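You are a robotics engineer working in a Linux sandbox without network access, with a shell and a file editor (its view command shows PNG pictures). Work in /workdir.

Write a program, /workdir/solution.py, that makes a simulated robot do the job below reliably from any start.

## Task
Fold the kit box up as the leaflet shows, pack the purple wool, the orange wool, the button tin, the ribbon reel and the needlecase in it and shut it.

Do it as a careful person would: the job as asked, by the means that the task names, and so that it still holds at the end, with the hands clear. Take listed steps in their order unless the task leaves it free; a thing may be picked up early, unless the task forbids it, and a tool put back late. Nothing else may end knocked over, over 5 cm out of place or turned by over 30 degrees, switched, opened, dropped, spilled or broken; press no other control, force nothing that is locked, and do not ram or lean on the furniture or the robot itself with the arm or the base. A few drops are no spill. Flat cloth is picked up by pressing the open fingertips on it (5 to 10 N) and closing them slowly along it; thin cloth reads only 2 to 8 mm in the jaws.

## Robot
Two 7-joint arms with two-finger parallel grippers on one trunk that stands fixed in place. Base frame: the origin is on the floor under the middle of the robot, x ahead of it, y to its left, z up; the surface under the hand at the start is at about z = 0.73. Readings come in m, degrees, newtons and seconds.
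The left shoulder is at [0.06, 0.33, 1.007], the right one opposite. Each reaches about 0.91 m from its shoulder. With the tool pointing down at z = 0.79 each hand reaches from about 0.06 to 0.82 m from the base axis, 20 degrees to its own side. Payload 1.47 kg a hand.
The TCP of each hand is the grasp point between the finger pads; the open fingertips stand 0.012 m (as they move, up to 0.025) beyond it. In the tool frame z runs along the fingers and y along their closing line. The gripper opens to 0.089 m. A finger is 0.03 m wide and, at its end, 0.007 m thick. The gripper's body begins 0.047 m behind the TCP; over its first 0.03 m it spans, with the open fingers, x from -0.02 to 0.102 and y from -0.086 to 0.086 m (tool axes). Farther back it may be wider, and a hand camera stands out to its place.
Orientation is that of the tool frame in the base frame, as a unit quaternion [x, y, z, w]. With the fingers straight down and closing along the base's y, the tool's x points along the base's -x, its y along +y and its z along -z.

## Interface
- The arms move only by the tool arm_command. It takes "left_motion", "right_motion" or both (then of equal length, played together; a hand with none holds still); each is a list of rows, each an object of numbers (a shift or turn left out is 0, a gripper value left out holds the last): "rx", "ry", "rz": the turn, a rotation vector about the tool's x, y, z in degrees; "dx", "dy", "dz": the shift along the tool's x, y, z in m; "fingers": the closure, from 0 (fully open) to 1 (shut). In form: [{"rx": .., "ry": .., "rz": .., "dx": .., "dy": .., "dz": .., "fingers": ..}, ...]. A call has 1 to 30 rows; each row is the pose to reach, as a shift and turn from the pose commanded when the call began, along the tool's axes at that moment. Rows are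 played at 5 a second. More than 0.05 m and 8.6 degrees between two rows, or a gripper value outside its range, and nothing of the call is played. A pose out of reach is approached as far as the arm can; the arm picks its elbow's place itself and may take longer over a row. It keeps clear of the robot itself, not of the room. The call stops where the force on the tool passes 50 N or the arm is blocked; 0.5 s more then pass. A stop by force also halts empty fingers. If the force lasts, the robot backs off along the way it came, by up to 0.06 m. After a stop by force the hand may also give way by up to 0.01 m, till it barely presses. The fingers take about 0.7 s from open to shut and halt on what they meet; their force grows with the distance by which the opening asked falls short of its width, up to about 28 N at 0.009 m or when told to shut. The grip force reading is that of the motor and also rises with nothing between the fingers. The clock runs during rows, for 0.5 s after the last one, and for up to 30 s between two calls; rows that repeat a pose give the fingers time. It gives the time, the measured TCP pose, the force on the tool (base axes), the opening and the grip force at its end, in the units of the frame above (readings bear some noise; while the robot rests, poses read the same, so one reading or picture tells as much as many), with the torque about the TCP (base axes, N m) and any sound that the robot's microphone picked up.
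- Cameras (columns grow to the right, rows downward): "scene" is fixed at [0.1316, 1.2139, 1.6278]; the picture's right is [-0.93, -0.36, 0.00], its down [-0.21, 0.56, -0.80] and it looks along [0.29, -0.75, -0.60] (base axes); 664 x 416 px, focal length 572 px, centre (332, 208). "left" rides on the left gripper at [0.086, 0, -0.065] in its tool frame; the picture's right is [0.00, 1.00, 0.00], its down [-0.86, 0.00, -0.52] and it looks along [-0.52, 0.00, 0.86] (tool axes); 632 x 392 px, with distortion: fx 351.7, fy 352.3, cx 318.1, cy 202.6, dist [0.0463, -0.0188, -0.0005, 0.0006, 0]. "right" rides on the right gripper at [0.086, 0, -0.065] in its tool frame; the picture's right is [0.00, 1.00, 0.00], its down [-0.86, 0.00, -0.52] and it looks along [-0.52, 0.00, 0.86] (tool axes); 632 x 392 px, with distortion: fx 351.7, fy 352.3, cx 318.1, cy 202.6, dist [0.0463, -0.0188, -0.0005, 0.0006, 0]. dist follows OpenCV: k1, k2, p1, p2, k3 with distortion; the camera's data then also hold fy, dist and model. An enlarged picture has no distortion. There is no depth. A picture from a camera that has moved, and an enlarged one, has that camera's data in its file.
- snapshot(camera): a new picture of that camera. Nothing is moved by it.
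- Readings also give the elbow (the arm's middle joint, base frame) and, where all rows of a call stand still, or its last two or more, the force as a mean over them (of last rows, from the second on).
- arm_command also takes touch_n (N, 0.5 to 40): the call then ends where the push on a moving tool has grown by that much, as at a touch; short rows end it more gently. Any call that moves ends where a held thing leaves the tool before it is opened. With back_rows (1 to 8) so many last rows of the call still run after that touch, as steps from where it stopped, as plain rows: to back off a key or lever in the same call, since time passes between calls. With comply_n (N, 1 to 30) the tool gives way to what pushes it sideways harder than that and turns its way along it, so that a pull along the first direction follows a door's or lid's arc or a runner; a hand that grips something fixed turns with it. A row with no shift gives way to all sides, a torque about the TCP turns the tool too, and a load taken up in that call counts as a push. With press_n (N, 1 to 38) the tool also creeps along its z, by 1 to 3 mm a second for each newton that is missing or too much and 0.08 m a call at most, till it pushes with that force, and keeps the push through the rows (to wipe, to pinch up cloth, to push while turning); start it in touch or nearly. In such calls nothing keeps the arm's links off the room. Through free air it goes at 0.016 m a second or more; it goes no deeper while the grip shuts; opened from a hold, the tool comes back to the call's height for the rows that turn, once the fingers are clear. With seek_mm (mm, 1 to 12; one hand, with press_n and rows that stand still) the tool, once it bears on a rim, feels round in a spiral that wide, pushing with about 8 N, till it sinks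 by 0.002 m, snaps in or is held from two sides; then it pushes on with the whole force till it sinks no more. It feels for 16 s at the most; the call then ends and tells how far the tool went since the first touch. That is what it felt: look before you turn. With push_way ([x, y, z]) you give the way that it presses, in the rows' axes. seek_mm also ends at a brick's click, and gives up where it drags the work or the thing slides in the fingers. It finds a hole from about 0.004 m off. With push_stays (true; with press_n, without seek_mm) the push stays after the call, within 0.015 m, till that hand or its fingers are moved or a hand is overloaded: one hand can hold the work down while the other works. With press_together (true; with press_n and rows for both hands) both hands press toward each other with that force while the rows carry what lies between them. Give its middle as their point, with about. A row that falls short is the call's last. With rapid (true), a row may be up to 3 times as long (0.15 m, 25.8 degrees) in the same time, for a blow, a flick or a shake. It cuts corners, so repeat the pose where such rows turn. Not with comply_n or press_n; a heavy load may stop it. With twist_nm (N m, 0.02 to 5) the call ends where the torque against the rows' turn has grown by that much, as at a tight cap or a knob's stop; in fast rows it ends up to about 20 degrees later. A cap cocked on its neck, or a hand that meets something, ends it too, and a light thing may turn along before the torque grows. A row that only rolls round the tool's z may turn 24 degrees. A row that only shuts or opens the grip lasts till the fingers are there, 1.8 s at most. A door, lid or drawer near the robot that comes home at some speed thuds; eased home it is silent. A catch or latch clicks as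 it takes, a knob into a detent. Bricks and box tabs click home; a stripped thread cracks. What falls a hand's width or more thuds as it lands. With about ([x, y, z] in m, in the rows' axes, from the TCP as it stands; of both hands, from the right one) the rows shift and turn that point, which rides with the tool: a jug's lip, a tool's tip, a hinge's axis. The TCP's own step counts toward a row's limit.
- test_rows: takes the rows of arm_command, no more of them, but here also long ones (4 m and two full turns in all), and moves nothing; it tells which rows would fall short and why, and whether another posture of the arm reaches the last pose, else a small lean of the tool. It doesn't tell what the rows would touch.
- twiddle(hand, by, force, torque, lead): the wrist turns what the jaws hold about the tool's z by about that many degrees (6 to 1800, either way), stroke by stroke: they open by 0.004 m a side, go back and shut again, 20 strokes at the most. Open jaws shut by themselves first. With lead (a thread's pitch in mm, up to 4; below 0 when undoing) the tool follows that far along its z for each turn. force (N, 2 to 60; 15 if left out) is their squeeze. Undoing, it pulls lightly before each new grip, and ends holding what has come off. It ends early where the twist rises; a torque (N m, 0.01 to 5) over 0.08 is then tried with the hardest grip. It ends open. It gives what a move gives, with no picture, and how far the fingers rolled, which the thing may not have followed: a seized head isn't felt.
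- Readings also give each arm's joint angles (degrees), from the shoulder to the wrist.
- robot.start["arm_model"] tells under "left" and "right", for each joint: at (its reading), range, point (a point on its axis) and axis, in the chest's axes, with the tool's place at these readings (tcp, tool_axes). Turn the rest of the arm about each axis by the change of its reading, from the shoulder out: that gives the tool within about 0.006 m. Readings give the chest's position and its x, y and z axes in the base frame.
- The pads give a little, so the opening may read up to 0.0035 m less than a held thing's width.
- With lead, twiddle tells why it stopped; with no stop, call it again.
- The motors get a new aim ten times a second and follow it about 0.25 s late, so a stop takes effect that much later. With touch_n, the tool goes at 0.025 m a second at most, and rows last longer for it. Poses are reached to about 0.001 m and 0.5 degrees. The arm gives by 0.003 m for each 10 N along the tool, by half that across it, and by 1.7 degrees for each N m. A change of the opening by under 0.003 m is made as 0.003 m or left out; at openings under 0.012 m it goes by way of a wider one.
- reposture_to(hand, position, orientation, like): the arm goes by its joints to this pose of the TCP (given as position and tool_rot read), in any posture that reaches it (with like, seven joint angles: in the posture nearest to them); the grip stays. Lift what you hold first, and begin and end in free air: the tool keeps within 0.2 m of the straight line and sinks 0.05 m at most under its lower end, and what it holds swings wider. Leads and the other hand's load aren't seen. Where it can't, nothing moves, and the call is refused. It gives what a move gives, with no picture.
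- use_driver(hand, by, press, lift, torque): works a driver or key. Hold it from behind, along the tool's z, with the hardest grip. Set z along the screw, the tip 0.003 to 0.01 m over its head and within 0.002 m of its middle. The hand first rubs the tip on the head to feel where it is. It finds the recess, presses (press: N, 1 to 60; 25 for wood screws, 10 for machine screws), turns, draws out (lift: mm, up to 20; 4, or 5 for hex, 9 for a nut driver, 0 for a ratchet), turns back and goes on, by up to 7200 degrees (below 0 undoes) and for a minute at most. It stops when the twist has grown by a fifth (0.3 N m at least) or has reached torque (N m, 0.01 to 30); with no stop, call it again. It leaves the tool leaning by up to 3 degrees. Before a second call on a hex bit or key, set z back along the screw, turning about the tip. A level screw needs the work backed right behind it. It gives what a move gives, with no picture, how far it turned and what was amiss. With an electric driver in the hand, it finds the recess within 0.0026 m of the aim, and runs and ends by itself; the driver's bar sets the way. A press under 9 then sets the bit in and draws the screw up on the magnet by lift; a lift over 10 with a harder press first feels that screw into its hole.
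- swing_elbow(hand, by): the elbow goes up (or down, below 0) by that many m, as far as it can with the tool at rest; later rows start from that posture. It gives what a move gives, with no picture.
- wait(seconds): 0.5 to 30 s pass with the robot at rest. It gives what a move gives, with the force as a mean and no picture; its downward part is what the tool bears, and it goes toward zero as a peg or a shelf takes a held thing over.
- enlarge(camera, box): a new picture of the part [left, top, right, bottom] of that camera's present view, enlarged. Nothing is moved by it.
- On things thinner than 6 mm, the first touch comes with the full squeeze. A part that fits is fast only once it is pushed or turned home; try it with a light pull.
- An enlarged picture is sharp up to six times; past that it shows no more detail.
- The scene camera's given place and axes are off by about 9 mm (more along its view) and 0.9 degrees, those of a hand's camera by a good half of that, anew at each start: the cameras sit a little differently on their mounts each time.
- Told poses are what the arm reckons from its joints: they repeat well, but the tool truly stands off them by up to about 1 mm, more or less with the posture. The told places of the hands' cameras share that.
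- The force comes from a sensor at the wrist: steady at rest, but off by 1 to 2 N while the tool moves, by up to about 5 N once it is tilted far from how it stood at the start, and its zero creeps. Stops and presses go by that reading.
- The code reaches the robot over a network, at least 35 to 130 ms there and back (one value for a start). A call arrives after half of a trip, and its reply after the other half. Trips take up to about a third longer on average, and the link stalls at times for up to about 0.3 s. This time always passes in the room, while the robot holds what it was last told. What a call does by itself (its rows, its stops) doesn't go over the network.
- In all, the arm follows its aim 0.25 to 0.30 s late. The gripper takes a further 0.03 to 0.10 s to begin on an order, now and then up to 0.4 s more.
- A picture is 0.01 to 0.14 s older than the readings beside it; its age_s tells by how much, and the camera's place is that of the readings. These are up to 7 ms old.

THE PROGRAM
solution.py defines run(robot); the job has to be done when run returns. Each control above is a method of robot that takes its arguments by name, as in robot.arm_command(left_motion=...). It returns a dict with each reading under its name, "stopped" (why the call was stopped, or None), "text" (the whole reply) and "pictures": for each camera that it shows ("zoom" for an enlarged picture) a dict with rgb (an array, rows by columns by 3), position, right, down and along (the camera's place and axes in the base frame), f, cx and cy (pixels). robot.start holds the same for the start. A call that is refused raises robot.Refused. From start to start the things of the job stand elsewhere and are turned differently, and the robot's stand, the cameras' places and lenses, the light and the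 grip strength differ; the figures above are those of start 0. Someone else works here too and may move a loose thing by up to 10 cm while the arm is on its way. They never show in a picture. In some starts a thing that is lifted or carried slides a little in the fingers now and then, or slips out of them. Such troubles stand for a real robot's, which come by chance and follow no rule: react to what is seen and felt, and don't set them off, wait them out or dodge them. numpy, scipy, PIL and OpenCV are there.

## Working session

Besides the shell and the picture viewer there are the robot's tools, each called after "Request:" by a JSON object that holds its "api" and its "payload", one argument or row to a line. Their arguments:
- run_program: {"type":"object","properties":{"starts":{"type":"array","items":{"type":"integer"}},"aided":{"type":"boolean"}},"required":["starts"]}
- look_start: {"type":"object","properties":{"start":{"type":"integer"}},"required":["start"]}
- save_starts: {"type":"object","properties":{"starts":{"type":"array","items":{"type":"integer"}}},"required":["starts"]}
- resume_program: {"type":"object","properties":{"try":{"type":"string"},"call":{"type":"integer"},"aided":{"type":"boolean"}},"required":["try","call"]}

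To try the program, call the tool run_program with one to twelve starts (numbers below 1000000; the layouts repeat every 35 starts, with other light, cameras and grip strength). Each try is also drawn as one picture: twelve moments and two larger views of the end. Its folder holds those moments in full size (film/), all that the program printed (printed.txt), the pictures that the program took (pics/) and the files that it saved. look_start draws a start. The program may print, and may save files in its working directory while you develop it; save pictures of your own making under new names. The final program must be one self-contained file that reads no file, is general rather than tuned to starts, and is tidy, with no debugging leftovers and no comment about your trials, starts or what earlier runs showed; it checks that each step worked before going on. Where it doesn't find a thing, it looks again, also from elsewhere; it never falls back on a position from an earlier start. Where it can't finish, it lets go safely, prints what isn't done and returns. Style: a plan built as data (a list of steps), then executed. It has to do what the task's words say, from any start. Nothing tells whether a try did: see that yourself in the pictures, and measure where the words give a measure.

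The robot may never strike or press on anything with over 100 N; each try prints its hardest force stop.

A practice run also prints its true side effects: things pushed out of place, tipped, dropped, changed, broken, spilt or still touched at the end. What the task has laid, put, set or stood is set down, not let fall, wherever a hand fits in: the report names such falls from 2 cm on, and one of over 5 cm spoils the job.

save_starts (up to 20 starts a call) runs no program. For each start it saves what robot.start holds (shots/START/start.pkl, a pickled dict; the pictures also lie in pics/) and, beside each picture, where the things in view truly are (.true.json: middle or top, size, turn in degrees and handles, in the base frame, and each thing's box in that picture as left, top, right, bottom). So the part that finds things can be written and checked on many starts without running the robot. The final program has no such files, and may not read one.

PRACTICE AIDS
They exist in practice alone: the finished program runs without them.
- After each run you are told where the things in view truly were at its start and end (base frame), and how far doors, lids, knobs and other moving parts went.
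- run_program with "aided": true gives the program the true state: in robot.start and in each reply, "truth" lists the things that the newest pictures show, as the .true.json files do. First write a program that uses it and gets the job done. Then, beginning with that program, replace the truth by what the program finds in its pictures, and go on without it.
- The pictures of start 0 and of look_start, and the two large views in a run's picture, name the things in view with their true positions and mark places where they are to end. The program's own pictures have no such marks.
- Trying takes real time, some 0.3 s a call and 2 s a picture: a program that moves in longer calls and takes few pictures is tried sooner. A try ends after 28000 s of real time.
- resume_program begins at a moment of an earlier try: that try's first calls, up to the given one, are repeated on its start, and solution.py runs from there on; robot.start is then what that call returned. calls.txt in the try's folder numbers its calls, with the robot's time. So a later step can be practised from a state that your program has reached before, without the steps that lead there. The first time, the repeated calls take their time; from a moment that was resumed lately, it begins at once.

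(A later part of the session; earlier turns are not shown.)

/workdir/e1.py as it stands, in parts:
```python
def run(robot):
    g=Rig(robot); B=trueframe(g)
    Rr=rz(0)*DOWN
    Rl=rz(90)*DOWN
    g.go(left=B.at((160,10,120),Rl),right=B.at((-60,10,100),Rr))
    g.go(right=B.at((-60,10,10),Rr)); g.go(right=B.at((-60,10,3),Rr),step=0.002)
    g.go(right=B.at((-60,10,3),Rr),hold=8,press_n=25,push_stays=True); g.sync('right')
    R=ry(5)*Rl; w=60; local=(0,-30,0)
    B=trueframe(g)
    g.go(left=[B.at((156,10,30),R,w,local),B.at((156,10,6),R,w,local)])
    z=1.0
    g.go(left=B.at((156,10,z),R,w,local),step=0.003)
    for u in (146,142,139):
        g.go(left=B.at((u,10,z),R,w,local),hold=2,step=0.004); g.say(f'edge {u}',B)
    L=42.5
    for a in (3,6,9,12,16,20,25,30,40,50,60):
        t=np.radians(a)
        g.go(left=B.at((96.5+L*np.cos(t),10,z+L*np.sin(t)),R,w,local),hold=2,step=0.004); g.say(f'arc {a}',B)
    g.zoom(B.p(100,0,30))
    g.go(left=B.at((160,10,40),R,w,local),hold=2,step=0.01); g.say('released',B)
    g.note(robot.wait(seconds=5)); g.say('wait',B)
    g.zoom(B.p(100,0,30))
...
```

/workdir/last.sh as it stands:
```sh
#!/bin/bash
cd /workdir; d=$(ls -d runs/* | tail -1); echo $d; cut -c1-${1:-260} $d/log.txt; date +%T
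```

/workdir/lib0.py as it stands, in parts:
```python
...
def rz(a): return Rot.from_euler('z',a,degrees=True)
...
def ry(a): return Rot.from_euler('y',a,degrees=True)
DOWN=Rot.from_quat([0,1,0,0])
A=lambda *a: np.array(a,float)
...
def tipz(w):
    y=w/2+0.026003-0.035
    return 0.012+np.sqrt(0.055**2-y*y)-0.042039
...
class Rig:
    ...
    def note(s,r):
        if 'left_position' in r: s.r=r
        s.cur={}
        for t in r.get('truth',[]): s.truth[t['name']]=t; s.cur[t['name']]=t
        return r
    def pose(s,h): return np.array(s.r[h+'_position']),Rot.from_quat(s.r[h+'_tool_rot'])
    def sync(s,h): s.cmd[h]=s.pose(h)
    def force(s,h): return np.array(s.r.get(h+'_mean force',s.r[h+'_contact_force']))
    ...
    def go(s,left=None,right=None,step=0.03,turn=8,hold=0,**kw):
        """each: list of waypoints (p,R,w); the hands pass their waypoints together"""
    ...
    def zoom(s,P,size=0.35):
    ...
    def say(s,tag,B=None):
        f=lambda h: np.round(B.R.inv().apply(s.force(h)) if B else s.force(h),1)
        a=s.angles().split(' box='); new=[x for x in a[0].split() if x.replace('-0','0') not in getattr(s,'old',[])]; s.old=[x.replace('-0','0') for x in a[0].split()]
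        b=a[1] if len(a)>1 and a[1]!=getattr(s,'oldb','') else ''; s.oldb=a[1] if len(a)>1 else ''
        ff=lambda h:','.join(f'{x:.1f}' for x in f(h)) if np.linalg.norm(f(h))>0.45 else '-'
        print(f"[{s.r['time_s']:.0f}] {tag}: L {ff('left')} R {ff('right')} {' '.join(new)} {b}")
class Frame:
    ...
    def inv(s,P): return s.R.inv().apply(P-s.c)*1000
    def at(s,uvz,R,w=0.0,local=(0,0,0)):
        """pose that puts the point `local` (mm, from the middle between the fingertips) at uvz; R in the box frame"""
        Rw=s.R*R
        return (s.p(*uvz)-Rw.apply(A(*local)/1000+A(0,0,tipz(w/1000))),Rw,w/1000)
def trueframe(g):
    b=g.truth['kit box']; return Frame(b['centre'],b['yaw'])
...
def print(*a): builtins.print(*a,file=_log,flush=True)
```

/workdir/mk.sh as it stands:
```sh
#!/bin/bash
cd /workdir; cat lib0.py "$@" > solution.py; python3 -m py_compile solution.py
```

Request:
{"api": "run_program", "payload": {
  "starts": [8],
  "aided": true
}}

```text
start 8: the program ran to its end; ended at 74 s after 37 calls; force stops 0; side effects: kit box is still touched; picture: runs/013_start8/film.png
truly, at the start (base frame, m): kit box middle [0.447, 0.132, 0.731], turned 24.0 degrees; purple wool middle [0.614, -0.101, 0.739], turned 137.0 degrees; kit box inside top [0.446, 0.134, 0.733], turned 24.0 degrees; orange wool middle [0.764, -0.165, 0.739], turned -13.0 degrees; button tin middle [0.55, -0.238, 0.739], turned 137.0 degrees; ribbon reel middle [0.687, -0.264, 0.738], turned 145.0 degrees; needlecase middle [0.83, -0.079, 0.738], turned 155.0 degrees; kit box front wall middle [0.488, 0.039, 0.731], turned to -0.0 degrees (shut 90.0, open 0.0); kit box wall top middle [0.499, 0.014, 0.731], turned to -0.0 degrees (shut 90.0, open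 0.0); kit box left side middle [0.336, 0.083, 0.731], turned to 0.0 degrees (shut 90.0, open 0.0); kit box back wall middle [0.406, 0.225, 0.731], turned to -0.0 degrees (shut 90.0, open 0.0); kit box right side middle [0.558, 0.181, 0.731], turned to 0.0 degrees (shut 90.0, open 0.0); kit box inner wall middle [0.51, -0.011, 0.731], turned to -0.0 degrees (shut 90.0, open 0.0); kit box left front ear middle [0.377, -0.01, 0.731], turned to -0.0 degrees (shut 90.0, open 0.0); kit box right front ear middle [0.599, 0.087, 0.731], turned to -0.0 degrees (shut 90.0, open 0.0); kit box left back ear middle [0.296, 0.176, 0.731], turned to 0.0 degrees (shut 90.0, open 0.0)
truly, at the end (base frame, m): kit box middle [0.448, 0.135, 0.731], turned 24.0 degrees; purple wool middle [0.614, -0.101, 0.739], turned 137.0 degrees; kit box inside top [0.447, 0.137, 0.733], turned 24.0 degrees; button tin middle [0.55, -0.238, 0.739], turned 137.0 degrees; ribbon reel middle [0.687, -0.264, 0.738], turned 145.0 degrees; needlecase middle [0.83, -0.079, 0.738], turned 155.0 degrees; kit box right side middle [0.559, 0.184, 0.732], turned to 0.0 degrees (shut 90.0, open 0.0); kit box left side middle [0.337, 0.087, 0.732], turned to 0.1 degrees (shut 90.0, open 0.0); kit box back wall middle [0.407, 0.228, 0.731], turned to 0.1 degrees (shut 90.0, open 0.0); kit box left back ear middle [0.297, 0.179, 0.732], turned to 0.1 degrees (shut 90.0, open 0.0); kit box right back ear middle [0.518, 0.276, 0.732], turned to 0.1 degrees (shut 90.0, open 0.0); kit box front wall middle [0.488, 0.042, 0.732], turned to 0.0 degrees (shut 90.0, open 0.0); kit box right front ear middle [0.6, 0.09, 0.732], turned to -0.0 degrees (shut 90.0, open 0.0); kit box left front ear middle [0.378, -0.007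, 0.732], turned to 0.0 degrees (shut 90.0, open 0.0); kit box wall top middle [0.5, 0.017, 0.732], turned to -0.0 degrees (shut 90.0, open 0.0); kit box inner wall middle [0.511, -0.008, 0.732], turned to -0.0 degrees (shut 90.0, open 0.0)
truly, parts that move: kit box front wall turns from 90 (shut) to 0 (open) degrees: -0 at the start, -0 to -0 on the way, 0 at the end; kit box wall top turns from 90 (shut) to 0 (open) degrees: -0 at the start, -0 to -0 on the way, -0 at the end; kit box left side turns from 90 (shut) to 0 (open) degrees: 0 at the start, 0 to 0.1 on the way, 0.1 at the end; kit box back wall turns from 90 (shut) to 0 (open) degrees: -0 at the start, -0 to 0.1 on the way, 0.1 at the end; kit box right side turns from 90 (shut) to 0 (open) degrees: 0 at the start, 0 to 0 on the way, 0 at the end; kit box inner wall turns from 90 (shut) to 0 (open) degrees: -0 at the start, -0 to -0 on the way, -0 at the end; kit box left front ear turns from 90 (shut) to 0 (open) degrees: -0 at the start, -0 to -0 on the way, 0 at the end; kit box right front ear turns from 90 (shut) to 0 (open) degrees: -0 at the start, -0 to -0 on the way, -0 at the end
```

```bash
cd /workdir; ./last.sh 400; tail -3 $(ls -d runs/* | tail -1)/printed.txt; python3 mont.py -1 3 600
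```

```text
runs/013_start8
[13] edge 146: L 0.4,-0.5,0.2 R -5.5,-6.8,24.2 BW=0 FW=0 LBE=0 LFE=0 LS=0 RBE=0 RFE=-0 RS=0 WT=-0 [0.447, 0.134, 0.731] 24.0 tilt 0
[14] edge 142: L 1.6,0.0,2.7 R -5.3,-6.6,24.1  
[15] edge 139: L 2.2,0.0,3.4 R -5.3,-6.5,24.1  
[16] arc 3: L 0.6,0.2,1.4 R -5.2,-6.5,24.0  
[18] arc 6: L - R -5.2,-6.3,24.0  
[19] arc 9: L - R -5.1,-6.2,23.9  
[20] arc 12: L - R -4.9,-6.1,23.9  [0.448, 0.134, 0.731] 24.0 tilt 0
[21] arc 16: L - R -4.8,-5.9,23.8  
[22] arc 20: L - R -4.8,-5.8,23.8  
[24] arc 25: L - R -4.7,-5.7,23.7  
[25] arc 30: L - R -4.5,-5.6,23.7  
[26] arc 40: L - R -4.5,-5.5,23.6  
[27] arc 50: L - R -4.4,-5.4,23.5  
[29] arc 60: L - R -4.2,-5.3,23.5  
[31] released: L - R -4.2,-5.1,23.5  
[36] wait: L - R -4.0,-4.9,23.5  [0.448, 0.135, 0.731] 24.0 tilt 0
[40] push 75: L - R -3.6,-4.8,24.7  
[42] released: L - R -3.6,-4.6,24.6  
[45] push 90: L - R -3.4,-4.6,24.6  
[47] released: L - R -3.4,-4.5,24.6  
[50] push 105: L - R -3.2,-4.4,24.6  
[52] released: L - R -3.2,-4.3,24.5  
[55] push 120: L - R -3.1,-4.1,24.4  
[57] released: L - R -3.1,-4.0,24.4  
[60] push 135: L - R -1.3,-3.6,25.5  
[63] released: L - R -2.9,-3.9,24.3  
[74] wait: L - R -2.7,-3.7,24.2  
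10:42:17
/workdir/runs/013_start8 3
```

View /workdir/pics/m.png

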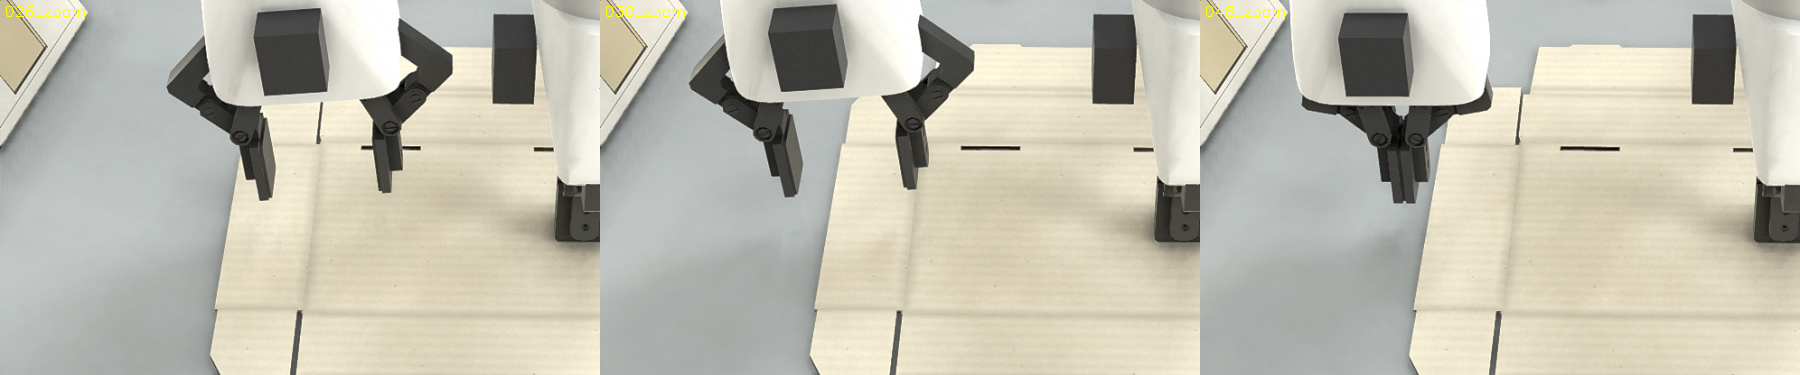

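```bash
cd /workdir; python3 - <<'EOF'
s=open('e1.py').read()
s=s.replace("press_n=25,push_stays=True)","press_n=25,push_stays=True,comply_n=1)")
s=s.replace("""    z=1.0
    g.go(left=B.at((156,10,z),R,w,local),step=0.003)
""","""    r=g.go(left=B.at((156,10,-5),R,w,local),touch_n=2,step=0.003)
    p,Rm=g.pose('left'); z=B.inv(p+Rm.apply(A(*local)/1000+A(0,0,tipz(w/1000))))[2]; print('touch z',z); z-=0.5
""")
s=s.replace("(146,142,139)","(148,144,142,139)")
open('e1.py','w').write(s)
EOF
./mk.sh e1.py
```

```text
(no output)
```

Request:
{"api": "run_program", "payload": {
  "starts": [8],
  "aided": true
}}

```text
start 8: the program crashed; ended at 42 s after 27 calls; force stops 0; side effects: kit box is still touched; kit box right side is still touched; picture: runs/014_start8/film.png
truly, at the start (base frame, m): kit box middle [0.447, 0.132, 0.731], turned 24.0 degrees; purple wool middle [0.614, -0.101, 0.739], turned 137.0 degrees; kit box inside top [0.446, 0.134, 0.733], turned 24.0 degrees; orange wool middle [0.764, -0.165, 0.739], turned -13.0 degrees; button tin middle [0.55, -0.238, 0.739], turned 137.0 degrees; ribbon reel middle [0.687, -0.264, 0.738], turned 145.0 degrees; needlecase middle [0.83, -0.079, 0.738], turned 155.0 degrees; kit box front wall middle [0.488, 0.039, 0.731], turned to -0.0 degrees (shut 90.0, open 0.0); kit box wall top middle [0.499, 0.014, 0.731], turned to -0.0 degrees (shut 90.0, open 0.0); kit box left side middle [0.336, 0.083, 0.731], turned to 0.0 degrees (shut 90.0, open 0.0); kit box back wall middle [0.406, 0.225, 0.731], turned to -0.0 degrees (shut 90.0, open 0.0); kit box right side middle [0.558, 0.181, 0.731], turned to 0.0 degrees (shut 90.0, open 0.0); kit box inner wall middle [0.51, -0.011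, 0.731], turned to -0.0 degrees (shut 90.0, open 0.0); kit box left front ear middle [0.377, -0.01, 0.731], turned to -0.0 degrees (shut 90.0, open 0.0); kit box right front ear middle [0.599, 0.087, 0.731], turned to -0.0 degrees (shut 90.0, open 0.0); kit box left back ear middle [0.296, 0.176, 0.731], turned to 0.0 degrees (shut 90.0, open 0.0)
truly, at the end (base frame, m): kit box middle [0.447, 0.133, 0.731], turned 24.0 degrees; purple wool middle [0.614, -0.101, 0.739], turned 137.0 degrees; kit box inside top [0.446, 0.135, 0.733], turned 24.0 degrees; button tin middle [0.55, -0.238, 0.739], turned 137.0 degrees; ribbon reel middle [0.687, -0.264, 0.738], turned 145.0 degrees; needlecase middle [0.83, -0.079, 0.738], turned 155.0 degrees; kit box right side middle [0.543, 0.175, 0.755], turned to 69.1 degrees (shut 90.0, open 0.0); kit box left side middle [0.336, 0.084, 0.731], turned to 0.1 degrees (shut 90.0, open 0.0); kit box right back ear middle [0.502, 0.268, 0.754], turned to 0.0 degrees (shut 90.0, open 0.0); kit box back wall middle [0.406, 0.226, 0.731], turned to 0.1 degrees (shut 90.0, open 0.0); kit box left back ear middle [0.295, 0.177, 0.732], turned to 0.1 degrees (shut 90.0, open 0.0); kit box right front ear middle [0.584, 0.082, 0.754], turned to -0.0 degrees (shut 90.0, open 0.0); kit box front wall middle [0.487, 0.04, 0.732], turned to 0.0 degrees (shut 90.0, open 0.0); kit box left front ear middle [0.377, -0.009, 0.732], turned to 0.0 degrees (shut 90.0, open 0.0); kit box wall top middle [0.499, 0.015, 0.732], turned to -0.0 degrees (shut 90.0, open 0.0); kit box inner wall middle [0.51, -0.01, 0.732], turned to -0.0 degrees (shut 90.0, open 0.0)
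truly, parts that move: kit box front wall turns from 90 (shut) to 0 (open) degrees: -0 at the start, -0 to -0 on the way, 0 at the end; kit box wall top turns from 90 (shut) to 0 (open) degrees: -0 at the start, -0 to -0 on the way, -0 at the end; kit box left side turns from 90 (shut) to 0 (open) degrees: 0 at the start, 0 to 0.1 on the way, 0.1 at the end; kit box back wall turns from 90 (shut) to 0 (open) degrees: -0 at the start, -0 to 0.1 on the way, 0.1 at the end; kit box right side turns from 90 (shut) to 0 (open) degrees: 0 at the start, 0 to 69.1 on the way, 69.1 at the end; kit box inner wall turns from 90 (shut) to 0 (open) degrees: -0 at the start, -0 to -0 on the way, -0 at the end; kit box left front ear turns from 90 (shut) to 0 (open) degrees: -0 at the start, -0 to -0 on the way, 0 at the end; kit box right front ear turns from 90 (shut) to 0 (open) degrees: -0 at the start, -0 to -0 on the way, -0 at the end
Traceback (most recent call last):
  File "solution.py", line 135, in run
    g.go(left=[B.at((96.5+L*np.cos(x)+1.5*np.sin(x),10,1.5+L*np.sin(x)-1.5*np.cos(x)),R,w,local) for x in np.radians([30,45,60]+list(range(75,a+1,15)))],hold=2,step=0.01); g.say(f'push {a}',B)
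    ~~~~^^^^^^^^^^^^^^^^^^^^^^^^^^^^^^^^^^^^^^^^^^^^^^^^^^^^^^^^^^^^^^^^^^^^^^^^^^^^^^^^^^^^^^^^^^^^^^^^^^^^^^^^^^^^^^^^^^^^^^^^^^^^^^^^^^^^^^^^^^^^^^^^^^^^^^^^^^^^^^^^^^
  File "solution.py", line 68, in go
    return s.rows(out,**kw)
           ~~~~~~^^^^^^^^^^
  File "solution.py", line 49, in rows
    if e>0.008: print('SHORT',h,round(e,4),[l for l in r['text'].split('\n') if 'short' in l or 'reach' in l]); raise RuntimeError('short')
                                                                                                                ^^^^^^^^^^^^^^^^^^^^^^^^^^^
RuntimeError: short
```

```bash
cd /workdir; ./last.sh 400; tail -3 $(ls -d runs/* | tail -1)/printed.txt; python3 mont.py -1 3 600
```

```text
runs/014_start8
touch z 0.9583781354672862
[13] edge 148: L 0.6,-0.4,1.2 R -0.4,-1.2,25.5 BW=0 FW=0 LBE=0 LFE=0 LS=0 RBE=0 RFE=-0 RS=0 WT=-0 [0.447, 0.133, 0.731] 24.0 tilt 0
[14] edge 144: L 2.6,0.0,1.6 R -0.4,-1.2,25.5  
[15] edge 142: L 5.1,0.3,0.5 R -0.6,-1.3,25.6  
[16] edge 139: L 8.1,-1.0,-0.0 R -0.8,-1.3,25.7 RS=1 
[18] arc 3: L 8.5,-0.1,-0.6 R -1.0,-1.4,25.7 RS=4 
[19] arc 6: L 8.6,-0.1,-0.9 R -1.1,-1.4,25.8 RS=6 
[20] arc 9: L 8.6,-0.0,-1.3 R -1.2,-1.4,25.8 RS=8 
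[21] arc 12: L 8.8,0.1,-1.6 R -1.4,-1.4,25.9 RS=11 
[22] arc 16: L 9.1,-0.1,-1.5 R -1.5,-1.4,25.9 RS=14 
[24] arc 20: L 9.7,-0.0,-1.3 R -1.6,-1.4,25.9 RS=18 
[25] arc 25: L 9.4,0.2,-0.6 R -1.7,-1.4,26.0 RS=22 
[26] arc 30: L 8.9,0.3,-0.1 R -1.8,-1.5,26.0 RS=27 
[27] arc 40: L 7.9,1.0,1.1 R -1.8,-1.5,25.9 RS=36 
[29] arc 50: L 7.7,1.2,2.3 R -1.9,-1.5,25.9 RS=46 
[30] arc 60: L 7.5,1.9,4.0 R -1.9,-1.4,25.9 RS=54 
[32] released: L - R -1.8,-1.3,25.8 RS=24 
[38] wait: L - R -1.7,-1.3,25.8  
SHORT left 0.0086 []
10:43:39
    if e>0.008: print('SHORT',h,round(e,4),[l for l in r['text'].split('\n') if 'short' in l or 'reach' in l]); raise RuntimeError('short')
                                                                                                                ^^^^^^^^^^^^^^^^^^^^^^^^^^^
RuntimeError: short
/workdir/runs/014_start8 2
```

```bash
cd /workdir; sed -i 's/if e>0.008: print/if e>0.02 or "out of reach" in r["text"] or "short" in r["text"]: print/' lib0.py; cat > e1.py <<'EOF'
def run(robot):
    g=Rig(robot); B=trueframe(g)
    Rr=rz(0)*DOWN
    Rl=rz(90)*DOWN
    g.go(left=B.at((160,10,120),Rl),right=B.at((-60,10,100),Rr))
    g.go(right=B.at((-60,10,10),Rr)); g.go(right=B.at((-60,10,3),Rr),step=0.002)
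    g.go(right=B.at((-60,10,3),Rr),hold=8,press_n=22,push_stays=True,comply_n=1); g.sync('right')
    R=ry(5)*Rl; w=40; local=(0,-20,0)
    B=trueframe(g)
    g.go(left=[B.at((156,0,30),R,w,local),B.at((156,0,6),R,w,local)])
    r=g.go(left=B.at((156,0,-5),R,w,local),touch_n=2,step=0.003)
    p,Rm=g.pose('left'); z=B.inv(p+Rm.apply(A(*local)/1000+A(0,0,tipz(w/1000))))[2]; print('touch z',z); z-=0.5
    g.go(left=B.at((140,0,z),R,w,local),hold=1,step=0.004); g.say(f'edge',B)
    L=43.5
    g.go(left=[B.at((96.5+L*np.cos(t),0,z+L*np.sin(t)),R,w,local) for t in np.radians(range(4,61,4))],hold=1); g.say('arc',B)
    for u,z in ((110,41),(103,41),(99,38),(97,25)):
        g.go(left=B.at((u,0,z),R,w,local),step=0.005,hold=1); g.say(f'{u} {z}',B)
    g.go(left=B.at((97,0,25),Rl,10,(0,-5,0)),step=0.003,hold=1); g.say('narrow',B)
    def wall(a,w,L=23): 
        t=np.radians(a); return B.at((96.5+L*np.cos(t),0,1.5+L*np.sin(t)),ry(90-a)*Rl,w)
    g.go(left=wall(90,0),hold=2); g.say('shut',B)
    g.go(right=[B.at((-60,10,100),Rr),B.at((-100,-200,200),Rr)]); g.say('right away',B)
    g.zoom(B.p(100,0,30))
    last=90
    for a in (90,105,120,130,140,150):
        g.go(left=[wall(x,0) for x in range(90,a+1,5)],hold=2); g.say(f'fold {a}',B); print(g.r['left_moment'])
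        if a==150: g.zoom(B.p(100,0,30))
        g.go(left=[wall(x,0) for x in range(a,89,-5)] if a<130 else [wall(x,0) for x in range(a,a-36,-5)],hold=0)
        g.go(left=wall(90 if a<130 else a-35,50),hold=3); g.say('released',B)
        B=trueframe(g)
        g.go(left=[wall(90,50),wall(90,0)],hold=2)
    g.go(left=wall(90,50),hold=3); g.say('released',B)
    g.note(robot.wait(seconds=20)); g.say('wait',B)
    g.zoom(B.p(100,0,30))
EOF
./mk.sh e1.py
```

```text
(no output)
```

Request:
{"api": "run_program", "payload": {
  "starts": [8],
  "aided": true
}}

```text
start 8: the program ran to its end; ended at 103 s after 44 calls; force stops 0; side effects: none; picture: runs/015_start8/film.png
truly, at the start (base frame, m): kit box middle [0.447, 0.132, 0.731], turned 24.0 degrees; purple wool middle [0.614, -0.101, 0.739], turned 137.0 degrees; kit box inside top [0.446, 0.134, 0.733], turned 24.0 degrees; orange wool middle [0.764, -0.165, 0.739], turned -13.0 degrees; button tin middle [0.55, -0.238, 0.739], turned 137.0 degrees; ribbon reel middle [0.687, -0.264, 0.738], turned 145.0 degrees; needlecase middle [0.83, -0.079, 0.738], turned 155.0 degrees; kit box front wall middle [0.488, 0.039, 0.731], turned to -0.0 degrees (shut 90.0, open 0.0); kit box wall top middle [0.499, 0.014, 0.731], turned to -0.0 degrees (shut 90.0, open 0.0); kit box left side middle [0.336, 0.083, 0.731], turned to 0.0 degrees (shut 90.0, open 0.0); kit box back wall middle [0.406, 0.225, 0.731], turned to -0.0 degrees (shut 90.0, open 0.0); kit box right side middle [0.558, 0.181, 0.731], turned to 0.0 degrees (shut 90.0, open 0.0); kit box inner wall middle [0.51, -0.011, 0.731], turned to -0.0 degrees (shut 90.0, open 0.0); kit box left front ear middle [0.377, -0.01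, 0.731], turned to -0.0 degrees (shut 90.0, open 0.0); kit box right front ear middle [0.599, 0.087, 0.731], turned to -0.0 degrees (shut 90.0, open 0.0); kit box left back ear middle [0.296, 0.176, 0.731], turned to 0.0 degrees (shut 90.0, open 0.0)
truly, at the end (base frame, m): kit box middle [0.447, 0.132, 0.731], turned 24.0 degrees; purple wool middle [0.614, -0.101, 0.739], turned 137.0 degrees; kit box inside top [0.447, 0.134, 0.733], turned 24.0 degrees; orange wool middle [0.764, -0.165, 0.739], turned -13.0 degrees; button tin middle [0.55, -0.238, 0.739], turned 137.0 degrees; ribbon reel middle [0.687, -0.264, 0.738], turned 145.0 degrees; needlecase middle [0.83, -0.079, 0.738], turned 155.0 degrees; kit box right side middle [0.558, 0.181, 0.732], turned to 0.0 degrees (shut 90.0, open 0.0); kit box right back ear middle [0.517, 0.273, 0.732], turned to 0.0 degrees (shut 90.0, open 0.0); kit box right front ear middle [0.599, 0.087, 0.732], turned to 0.0 degrees (shut 90.0, open 0.0); kit box front wall middle [0.488, 0.039, 0.732], turned to 0.0 degrees (shut 90.0, open 0.0); kit box back wall middle [0.406, 0.225, 0.732], turned to 0.0 degrees (shut 90.0, open 0.0); kit box wall top middle [0.499, 0.014, 0.732], turned to -0.0 degrees (shut 90.0, open 0.0); kit box inner wall middle [0.51, -0.011, 0.732], turned to -0.0 degrees (shut 90.0, open 0.0); kit box right lid wing middle [0.468, 0.36, 0.732], turned to 0.0 degrees (shut 90.0, open 0.0); kit box left side middle [0.336, 0.083, 0.732], turned to 0.1 degrees (shut 90.0, open 0.0)
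truly, parts that move: kit box front wall turns from 90 (shut) to 0 (open) degrees: -0 at the start, -0 to -0 on the way, 0 at the end; kit box wall top turns from 90 (shut) to 0 (open) degrees: -0 at the start, -0 to -0 on the way, -0 at the end; kit box left side turns from 90 (shut) to 0 (open) degrees: 0 at the start, 0 to 0.1 on the way, 0.1 at the end; kit box back wall turns from 90 (shut) to 0 (open) degrees: -0 at the start, -0 to 0.1 on the way, 0 at the end; kit box right side turns from 90 (shut) to 0 (open) degrees: 0 at the start, 0 to 1.4 on the way, 0 at the end; kit box inner wall turns from 90 (shut) to 0 (open) degrees: -0 at the start, -0 to -0 on the way, -0 at the end; kit box left front ear turns from 90 (shut) to 0 (open) degrees: -0 at the start, -0 to -0 on the way, 0 at the end; kit box right front ear turns from 90 (shut) to 0 (open) degrees: -0 at the start, -0 to -0 on the way, 0 at the end
```

```bash
cd /workdir; ./last.sh 400; tail -3 $(ls -d runs/* | tail -1)/printed.txt; python3 mont.py -1 3 600
```

```text
runs/015_start8
touch z 0.5919141494622472
[13] edge: L 6.2,-0.4,-0.1 R 0.4,-0.1,22.7 BW=0 FW=0 LBE=0 LFE=0 LS=0 RBE=0 RFE=-0 RS=1 WT=-0 [0.447, 0.133, 0.731] 24.0 tilt 0
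[17] arc: L - R 0.4,-0.1,22.5 RS=0 
[18] 110 41: L - R 0.4,-0.1,22.4  
[19] 103 41: L - R 0.5,-0.1,22.6  
[20] 99 38: L - R 0.3,-0.0,22.5  
[22] 97 25: L - R 0.3,0.1,22.6  
[23] narrow: L - R 0.5,0.1,22.5  
[24] shut: L - R 0.4,0.0,22.5  
[28] right away: L - R - IW=-0 RLW=0 [0.447, 0.132, 0.731] 24.0 tilt 0
[29] fold 90: L - R -  
[0.04, 0.01, 0.0]
[32] released: L - R -  
[36] fold 105: L - R -  
[-0.01, 0.0, -0.01]
[39] released: L - R -  
[44] fold 120: L -0.2,-0.2,0.4 R -  
[-0.02, 0.04, -0.01]
[48] released: L - R -  
[53] fold 130: L - R -  
[-0.07, 0.06, -0.02]
[57] released: L - R -  
[62] fold 140: L -0.2,-0.5,0.2 R -  
[-0.06, 0.07, 0.0]
[66] released: L - R -  
[73] fold 150: L -0.4,-0.1,5.5 R - LBE=0 [0.448, 0.132, 0.731] 24.0 tilt 0
[-0.18, 0.4, -0.02]
[77] released: L - R - RLW=0 [0.447, 0.132, 0.731] 24.0 tilt 0
[82] released: L - R -  
[103] wait: L - R -  
10:45:59
/workdir/runs/015_start8 3
```

```bash
cd /workdir; cat > e1.py <<'EOF'
def run(robot):
    g=Rig(robot); B=trueframe(g)
    Rr=rz(0)*DOWN
    Rl=rz(90)*DOWN
    g.go(left=B.at((160,10,120),Rl),right=B.at((-70,10,100),Rr))
    g.go(right=B.at((-70,10,10),Rr)); g.go(right=B.at((-70,10,3),Rr),step=0.002)
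    g.go(right=B.at((-70,10,3),Rr),hold=8,press_n=25,push_stays=True,comply_n=1); g.sync('right')
    def tip(w,local):
        p,Rm=g.pose('left'); return np.round(B.inv(p+Rm.apply(A(*local)/1000+A(0,0,tipz(w/1000)))),1)
    def trial(name,R,w,local):
        g.go(left=[B.at((156,0,20),R,w,local),B.at((156,0,6),R,w,local)])
        r=g.go(left=B.at((156,0,-5),R,w,local),touch_n=2,step=0.003)
        z0=tip(w,local)[2]; print(name,'touch z',z0)
        for dz in (-0.5,0.5,1.2,2.0):
            z=z0+dz
            g.go(left=[B.at((150,0,6),R,w,local),B.at((149,0,z),R,w,local)],step=0.004)
            g.go(left=B.at((140,0,z),R,w,local),hold=2,step=0.003); s=f"  dz {dz} tip {tip(w,local)} F {np.round(B.R.inv().apply(g.force('left')),1)}"
            for a in (4,8,12):
                t=np.radians(a)
                g.go(left=B.at((96.5+43.5*np.cos(t),0,z+43.5*np.sin(t)),R,w,local),step=0.0015); s+=f" {g.truth['kit box right side']['now']}"
            print(s)
            g.go(left=B.at((150,0,10),R,w,local))
    trial('pad 3',ry(3)*Rl,85,(0,-42.5,0))
    trial('pad 10',ry(10)*Rl,40,(0,-20,0))
    trial('side 0',rz(180)*DOWN,0,(-15,0,0))
    trial('side -6',ry(-6)*rz(180)*DOWN,0,(-15,0,0))
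EOF
./mk.sh e1.py
```

```text
(no output)
```

Request:
{"api": "run_program", "payload": {
  "starts": [8],
  "aided": true
}}

```text
start 8: the program ran to its end; ended at 140 s after 108 calls; force stops 0; side effects: kit box is still touched; picture: runs/016_start8/film.png
truly, at the start (base frame, m): kit box middle [0.447, 0.132, 0.731], turned 24.0 degrees; purple wool middle [0.614, -0.101, 0.739], turned 137.0 degrees; kit box inside top [0.446, 0.134, 0.733], turned 24.0 degrees; orange wool middle [0.764, -0.165, 0.739], turned -13.0 degrees; button tin middle [0.55, -0.238, 0.739], turned 137.0 degrees; ribbon reel middle [0.687, -0.264, 0.738], turned 145.0 degrees; needlecase middle [0.83, -0.079, 0.738], turned 155.0 degrees; kit box front wall middle [0.488, 0.039, 0.731], turned to -0.0 degrees (shut 90.0, open 0.0); kit box wall top middle [0.499, 0.014, 0.731], turned to -0.0 degrees (shut 90.0, open 0.0); kit box left side middle [0.336, 0.083, 0.731], turned to 0.0 degrees (shut 90.0, open 0.0); kit box back wall middle [0.406, 0.225, 0.731], turned to -0.0 degrees (shut 90.0, open 0.0); kit box right side middle [0.558, 0.181, 0.731], turned to 0.0 degrees (shut 90.0, open 0.0); kit box inner wall middle [0.51, -0.011, 0.731], turned to -0.0 degrees (shut 90.0, open 0.0); kit box left front ear middle [0.377, -0.01, 0.731], turned to -0.0 degrees (shut 90.0, open 0.0); kit box right front ear middle [0.599, 0.087, 0.731], turned to -0.0 degrees (shut 90.0, open 0.0); kit box left back ear middle [0.296, 0.176, 0.731], turned to 0.0 degrees (shut 90.0, open 0.0)
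truly, at the end (base frame, m): kit box middle [0.445, 0.134, 0.731], turned 24.0 degrees; purple wool middle [0.614, -0.101, 0.739], turned 137.0 degrees; kit box inside top [0.444, 0.135, 0.733], turned 24.0 degrees; button tin middle [0.55, -0.238, 0.739], turned 137.0 degrees; ribbon reel middle [0.687, -0.264, 0.738], turned 145.0 degrees; needlecase middle [0.83, -0.079, 0.738], turned 155.0 degrees; kit box right side middle [0.555, 0.184, 0.732], turned to -0.0 degrees (shut 90.0, open 0.0); kit box left side middle [0.335, 0.084, 0.732], turned to 0.1 degrees (shut 90.0, open 0.0); kit box left back ear middle [0.293, 0.176, 0.732], turned to 0.1 degrees (shut 90.0, open 0.0); kit box right front ear middle [0.597, 0.09, 0.732], turned to 0.0 degrees (shut 90.0, open 0.0); kit box right back ear middle [0.514, 0.276, 0.732], turned to 0.1 degrees (shut 90.0, open 0.0); kit box back wall middle [0.403, 0.226, 0.731], turned to 0.1 degrees (shut 90.0, open 0.0); kit box left front ear middle [0.377, -0.009, 0.732], turned to 0.0 degrees (shut 90.0, open 0.0); kit box front wall middle [0.487, 0.042, 0.732], turned to 0.0 degrees (shut 90.0, open 0.0); kit box wall top middle [0.498, 0.016, 0.732], turned to -0.0 degrees (shut 90.0, open 0.0); kit box inner wall middle [0.51, -0.009, 0.732], turned to -0.0 degrees (shut 90.0, open 0.0)
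truly, parts that move: kit box front wall turns from 90 (shut) to 0 (open) degrees: -0 at the start, -0 to -0 on the way, 0 at the end; kit box wall top turns from 90 (shut) to 0 (open) degrees: -0 at the start, -0 to -0 on the way, -0 at the end; kit box left side turns from 90 (shut) to 0 (open) degrees: 0 at the start, 0 to 0.1 on the way, 0.1 at the end; kit box back wall turns from 90 (shut) to 0 (open) degrees: -0 at the start, -0 to 0.1 on the way, 0.1 at the end; kit box right side turns from 90 (shut) to 0 (open) degrees: 0 at the start, 0 to 11.8 on the way, -0 at the end; kit box inner wall turns from 90 (shut) to 0 (open) degrees: -0 at the start, -0 to -0 on the way, -0 at the end; kit box left front ear turns from 90 (shut) to 0 (open) degrees: -0 at the start, -0 to -0 on the way, 0 at the end; kit box right front ear turns from 90 (shut) to 0 (open) degrees: -0 at the start, -0 to -0 on the way, 0 at the end
```

```bash
cd /workdir; ./last.sh 400; tail -3 $(ls -d runs/* | tail -1)/printed.txt
```

```text
runs/016_start8
pad 3 touch z 0.2
  dz -0.5 tip [144.6   0.9   0.8] F [ 7.3 -1.7 -0.2] 4.4 7.7 11.0
  dz 0.5 tip [144.    0.1   2.1] F [ 6.6 -1.9 -0.4] 4.7 8.5 11.8
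  dz 1.2 tip [141.1  -0.4   2.8] F [ 4.9 -0.2  0.2] -0.0 -0.0 -0.0
  dz 2.0 tip [140.2   0.5   3. ] F [ 0.8 -0.2  1.4] -0.0 -0.0 -0.0
pad 10 touch z 1.3
  dz -0.5 tip [144.5   0.1   1.5] F [ 5.  -0.6  0. ] 2.6 6.0 9.5
  dz 0.5 tip [144.4   0.2   2.6] F [ 4.7 -0.5 -0.3] 3.8 6.9 -0.0
  dz 1.2 tip [141.7  -0.5   3.5] F [1.8 0.5 2. ] -0.0 -0.0 -0.0
  dz 2.0 tip [141.7  -0.5   3.6] F [0.6 0.1 1.3] -0.0 -0.0 -0.0
side 0 touch z 0.2
  dz -0.5 tip [145.6  -0.    0.4] F [ 8.8 -1.3  0.5] 3.5 6.2 9.1
  dz 0.5 tip [144.6  -0.4   1.8] F [ 6.1 -0.9 -0.1] 4.9 7.7 -0.0
  dz 1.2 tip [145.   -0.8   3.2] F [ 5.7 -0.7  0. ] 4.4 0.3 0.3
  dz 2.0 tip [144.8  -0.1   3.6] F [ 4.7 -0.8  0. ] 4.1 0.5 0.5
side -6 touch z 0.1
  dz -0.5 tip [145.2   0.3   1.3] F [ 8.2 -1.3  0.2] 5.4 8.0 10.8
  dz 0.5 tip [144.7   0.4   2.7] F [ 7.6 -0.8  0. ] 5.1 8.7 11.7
  dz 1.2 tip [144.4   0.2   2.5] F [ 6.5 -0.8  0. ] 4.3 7.7 10.7
  dz 2.0 tip [144.5   0.4   2.9] F [ 6.  -0.4  0.3] 4.0 7.1 -0.0
10:49:04
```

```bash
cd /workdir; cat > e1.py <<'EOF'
def run(robot):
    g=Rig(robot); B=trueframe(g)
    Rr=rz(0)*DOWN
    Rl=rz(90)*DOWN
    g.go(left=B.at((160,10,120),Rl),right=B.at((-70,10,100),Rr))
    g.go(right=B.at((-70,10,10),Rr)); g.go(right=B.at((-70,10,3),Rr),step=0.002)
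    g.go(right=B.at((-70,10,3),Rr),hold=8,press_n=22,push_stays=True,comply_n=1); g.sync('right')
    R=ry(3)*Rl; w=80; local=(0,-40,0)
    B=trueframe(g)
    g.go(left=[B.at((152,0,30),R,w,local),B.at((152,0,6),R,w,local)])
    r=g.go(left=B.at((152,0,-5),R,w,local),touch_n=2,step=0.003)
    p,Rm=g.pose('left'); z=B.inv(p+Rm.apply(A(*local)/1000+A(0,0,tipz(w/1000))))[2]; print('touch z',z); z-=1.5
    g.go(left=B.at((138,0,z),R,w,local),hold=1,step=0.004); g.say(f'edge',B)
    L=41.5
    g.go(left=[B.at((96.5+L*np.cos(t),0,z+L*np.sin(t)),R,w,local) for t in np.radians(list(range(2,20,2))+list(range(20,51,5)))],hold=1); g.say('arc',B)
    w=40; local=(0,-20,0)
    for u,z in ((115,37),(106,40),(99,38),(97,25)):
        g.go(left=B.at((u,0,z),R,w,local),step=0.004,hold=1); g.say(f'{u} {z}',B)
    g.go(left=B.at((97,0,25),Rl,10,(0,-5,0)),step=0.003,hold=1); g.say('narrow',B)
    def wall(a,w,L=23): 
        t=np.radians(a); return B.at((96.5+L*np.cos(t),0,1.5+L*np.sin(t)),ry(90-a)*Rl,w)
    g.go(left=wall(90,0),hold=2); g.say('shut',B)
    g.go(right=[B.at((-60,10,100),Rr),B.at((-100,-200,200),Rr)]); g.say('right away',B)
    g.zoom(B.p(100,0,30))
    last=90
    for a in (90,105,120,130,140):
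        g.go(left=[wall(x,0) for x in range(90,a+1,5)],hold=2); g.say(f'fold {a}',B); print(g.r['left_moment'])
        if a==140: g.zoom(B.p(100,0,30))
        g.go(left=[wall(x,0) for x in range(a,89,-5)] if a<130 else [wall(x,0) for x in range(a,a-36,-5)],hold=0)
        g.go(left=wall(90 if a<130 else a-35,50),hold=3); g.say('released',B)
        B=trueframe(g)
        g.go(left=[wall(90,50),wall(90,0)],hold=2)
    g.go(left=wall(90,50),hold=3); g.say('released',B)
    g.note(robot.wait(seconds=20)); g.say('wait',B)
    g.zoom(B.p(100,0,30))
EOF
./mk.sh e1.py
```

```text
(no output)
```

Request:
{"api": "run_program", "payload": {
  "starts": [8],
  "aided": true
}}

```text
start 8: the program crashed; ended at 24 s after 12 calls; force stops 0; side effects: kit box is still touched; kit box right side is still touched; picture: runs/017_start8/film.png
truly, at the start (base frame, m): kit box middle [0.447, 0.132, 0.731], turned 24.0 degrees; purple wool middle [0.614, -0.101, 0.739], turned 137.0 degrees; kit box inside top [0.446, 0.134, 0.733], turned 24.0 degrees; orange wool middle [0.764, -0.165, 0.739], turned -13.0 degrees; button tin middle [0.55, -0.238, 0.739], turned 137.0 degrees; ribbon reel middle [0.687, -0.264, 0.738], turned 145.0 degrees; needlecase middle [0.83, -0.079, 0.738], turned 155.0 degrees; kit box front wall middle [0.488, 0.039, 0.731], turned to -0.0 degrees (shut 90.0, open 0.0); kit box wall top middle [0.499, 0.014, 0.731], turned to -0.0 degrees (shut 90.0, open 0.0); kit box left side middle [0.336, 0.083, 0.731], turned to 0.0 degrees (shut 90.0, open 0.0); kit box back wall middle [0.406, 0.225, 0.731], turned to -0.0 degrees (shut 90.0, open 0.0); kit box right side middle [0.558, 0.181, 0.731], turned to 0.0 degrees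 (shut 90.0, open 0.0); kit box inner wall middle [0.51, -0.011, 0.731], turned to -0.0 degrees (shut 90.0, open 0.0); kit box left front ear middle [0.377, -0.01, 0.731], turned to -0.0 degrees (shut 90.0, open 0.0); kit box right front ear middle [0.599, 0.087, 0.731], turned to -0.0 degrees (shut 90.0, open 0.0); kit box left back ear middle [0.296, 0.176, 0.731], turned to 0.0 degrees (shut 90.0, open 0.0)
truly, at the end (base frame, m): kit box middle [0.446, 0.133, 0.731], turned 24.0 degrees; purple wool middle [0.614, -0.101, 0.739], turned 137.0 degrees; kit box inside top [0.445, 0.134, 0.733], turned 24.0 degrees; button tin middle [0.55, -0.238, 0.739], turned 137.0 degrees; ribbon reel middle [0.687, -0.264, 0.738], turned 145.0 degrees; needlecase middle [0.83, -0.079, 0.738], turned 155.0 degrees; kit box right side middle [0.544, 0.176, 0.754], turned to 63.8 degrees (shut 90.0, open 0.0); kit box left side middle [0.335, 0.084, 0.732], turned to 0.1 degrees (shut 90.0, open 0.0); kit box left back ear middle [0.295, 0.176, 0.732], turned to 0.1 degrees (shut 90.0, open 0.0); kit box right back ear middle [0.503, 0.268, 0.753], turned to 0.0 degrees (shut 90.0, open 0.0); kit box right front ear middle [0.585, 0.082, 0.753], turned to -0.0 degrees (shut 90.0, open 0.0); kit box back wall middle [0.405, 0.226, 0.731], turned to 0.1 degrees (shut 90.0, open 0.0); kit box left front ear middle [0.377, -0.01, 0.732], turned to 0.0 degrees (shut 90.0, open 0.0); kit box front wall middle [0.487, 0.04, 0.731], turned to 0.0 degrees (shut 90.0, open 0.0); kit box wall top middle [0.498, 0.015, 0.732], turned to -0.0 degrees (shut 90.0, open 0.0); kit box inner wall middle [0.509, -0.01, 0.732], turned to -0.0 degrees (shut 90.0, open 0.0)
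truly, parts that move: kit box front wall turns from 90 (shut) to 0 (open) degrees: -0 at the start, -0 to -0 on the way, 0 at the end; kit box wall top turns from 90 (shut) to 0 (open) degrees: -0 at the start, -0 to -0 on the way, -0 at the end; kit box left side turns from 90 (shut) to 0 (open) degrees: 0 at the start, 0 to 0.1 on the way, 0.1 at the end; kit box back wall turns from 90 (shut) to 0 (open) degrees: -0 at the start, -0 to 0.1 on the way, 0.1 at the end; kit box right side turns from 90 (shut) to 0 (open) degrees: 0 at the start, 0 to 73.8 on the way, 63.8 at the end; kit box inner wall turns from 90 (shut) to 0 (open) degrees: -0 at the start, -0 to -0 on the way, -0 at the end; kit box left front ear turns from 90 (shut) to 0 (open) degrees: -0 at the start, -0 to -0 on the way, 0 at the end; kit box right front ear turns from 90 (shut) to 0 (open) degrees: -0 at the start, -0 to -0 on the way, -0 at the end
Traceback (most recent call last):
  File "solution.py", line 126, in run
    g.go(left=B.at((u,0,z),R,w,local),step=0.004,hold=1); g.say(f'{u} {z}',B)
    ~~~~^^^^^^^^^^^^^^^^^^^^^^^^^^^^^^^^^^^^^^^^^^^^^^^^
  File "solution.py", line 68, in go
    return s.rows(out,**kw)
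           ~~~~~~^^^^^^^^^^
  File "solution.py", line 49, in rows
    if e>0.02 or "out of reach" in r["text"] or "short" in r["text"]: print('SHORT',h,round(e,4),[l for l in r['text'].split('\n') if 'short' in l or 'reach' in l]); raise RuntimeError('short')
                                                                                                                                                                      ^^^^^^^^^^^^^^^^^^^^^^^^^^^
RuntimeError: short
```

```bash
cd /workdir; ./last.sh 400; tail -3 $(ls -d runs/* | tail -1)/printed.txt; python3 mont.py -1 3 500
```

```text
runs/017_start8
touch z 0.42124183335190424
[13] edge: L 8.8,-0.5,-0.1 R 0.3,-1.0,22.9 BW=0 FW=0 LBE=0 LFE=0 LS=0 RBE=0 RFE=-0 RS=1 WT=-0 [0.447, 0.133, 0.731] 24.0 tilt 0
[17] arc: L 7.9,0.1,1.8 R -1.1,-1.5,23.2 RS=44 [0.446, 0.133, 0.731] 24.0 tilt 0
[19] 115 37: L 7.4,1.8,4.3 R -1.2,-1.4,23.4 RS=56 
[20] 106 40: L 6.8,1.8,7.4 R -1.1,-1.3,23.2 RS=67 
[22] 99 38: L 7.5,3.9,13.2 R -1.3,-1.3,23.2 RS=74 
SHORT left 0.0243 []
10:50:25
    if e>0.02 or "out of reach" in r["text"] or "short" in r["text"]: print('SHORT',h,round(e,4),[l for l in r['text'].split('\n') if 'short' in l or 'reach' in l]); raise RuntimeError('short')
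                                                                                                                                                                      ^^^^^^^^^^^^^^^^^^^^^^^^^^^
RuntimeError: short
/workdir/runs/017_start8 0
```

View /workdir/pics/m.png

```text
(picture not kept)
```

```bash
cd /workdir; python3 - <<'EOF'
s=open('e1.py').read()
i=s.index("    g.go(left=[B.at((96.5+L*np.cos(t),0,z+L*np.sin(t))")
s=s[:i]+'''    g.go(left=[B.at((96.5+L*np.cos(t),0,z+L*np.sin(t)),R,w,local) for t in np.radians(list(range(2,20,2))+list(range(20,51,5)))],hold=1); g.say('arc',B)
    L=44
    for a in (60,70,80,90,100):
        g.go(left=[B.at((96.5+L*np.cos(t),0,z+L*np.sin(t)),R,w,local) for t in np.radians([a-5,a])],hold=1); g.say(f'arc {a}',B)
    g.go(left=B.at((110,0,80),R,w,local),step=0.005,hold=1); g.say('released',B)
    def wall(a,w,L=23): 
        t=np.radians(a); return B.at((96.5+L*np.cos(t),0,1.5+L*np.sin(t)),ry(90-a)*Rl,w)
    g.go(right=[B.at((-60,10,100),Rr),B.at((-100,-200,200),Rr)]); g.say('right away',B)
    B=trueframe(g)
    now=lambda: g.truth['kit box right side']['now']
    g.go(left=wall(now(),30,70)); 
    for a in (90,105,120,130,140):
        a0=int(now())
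        g.go(left=[wall(a0,30),wall(a0,0)],hold=2,step=0.01)
        g.go(left=[wall(x,0) for x in np.linspace(a0,a,8)],hold=2); g.say(f'fold {a}',B); print(g.r['left_moment'])
        if a==140: g.zoom(B.p(100,0,30))
        g.go(left=[wall(x,0) for x in np.linspace(a,a-25,5)],hold=2); g.say(f'back',B); print(g.r['left_moment'])
        g.go(left=wall(a-25,50),hold=3); g.say('released',B)
        B=trueframe(g)
    g.note(robot.wait(seconds=20)); g.say('wait',B)
    g.zoom(B.p(100,0,30))
'''
open('e1.py','w').write(s)
EOF
./mk.sh e1.py
```

```text
(no output)
```

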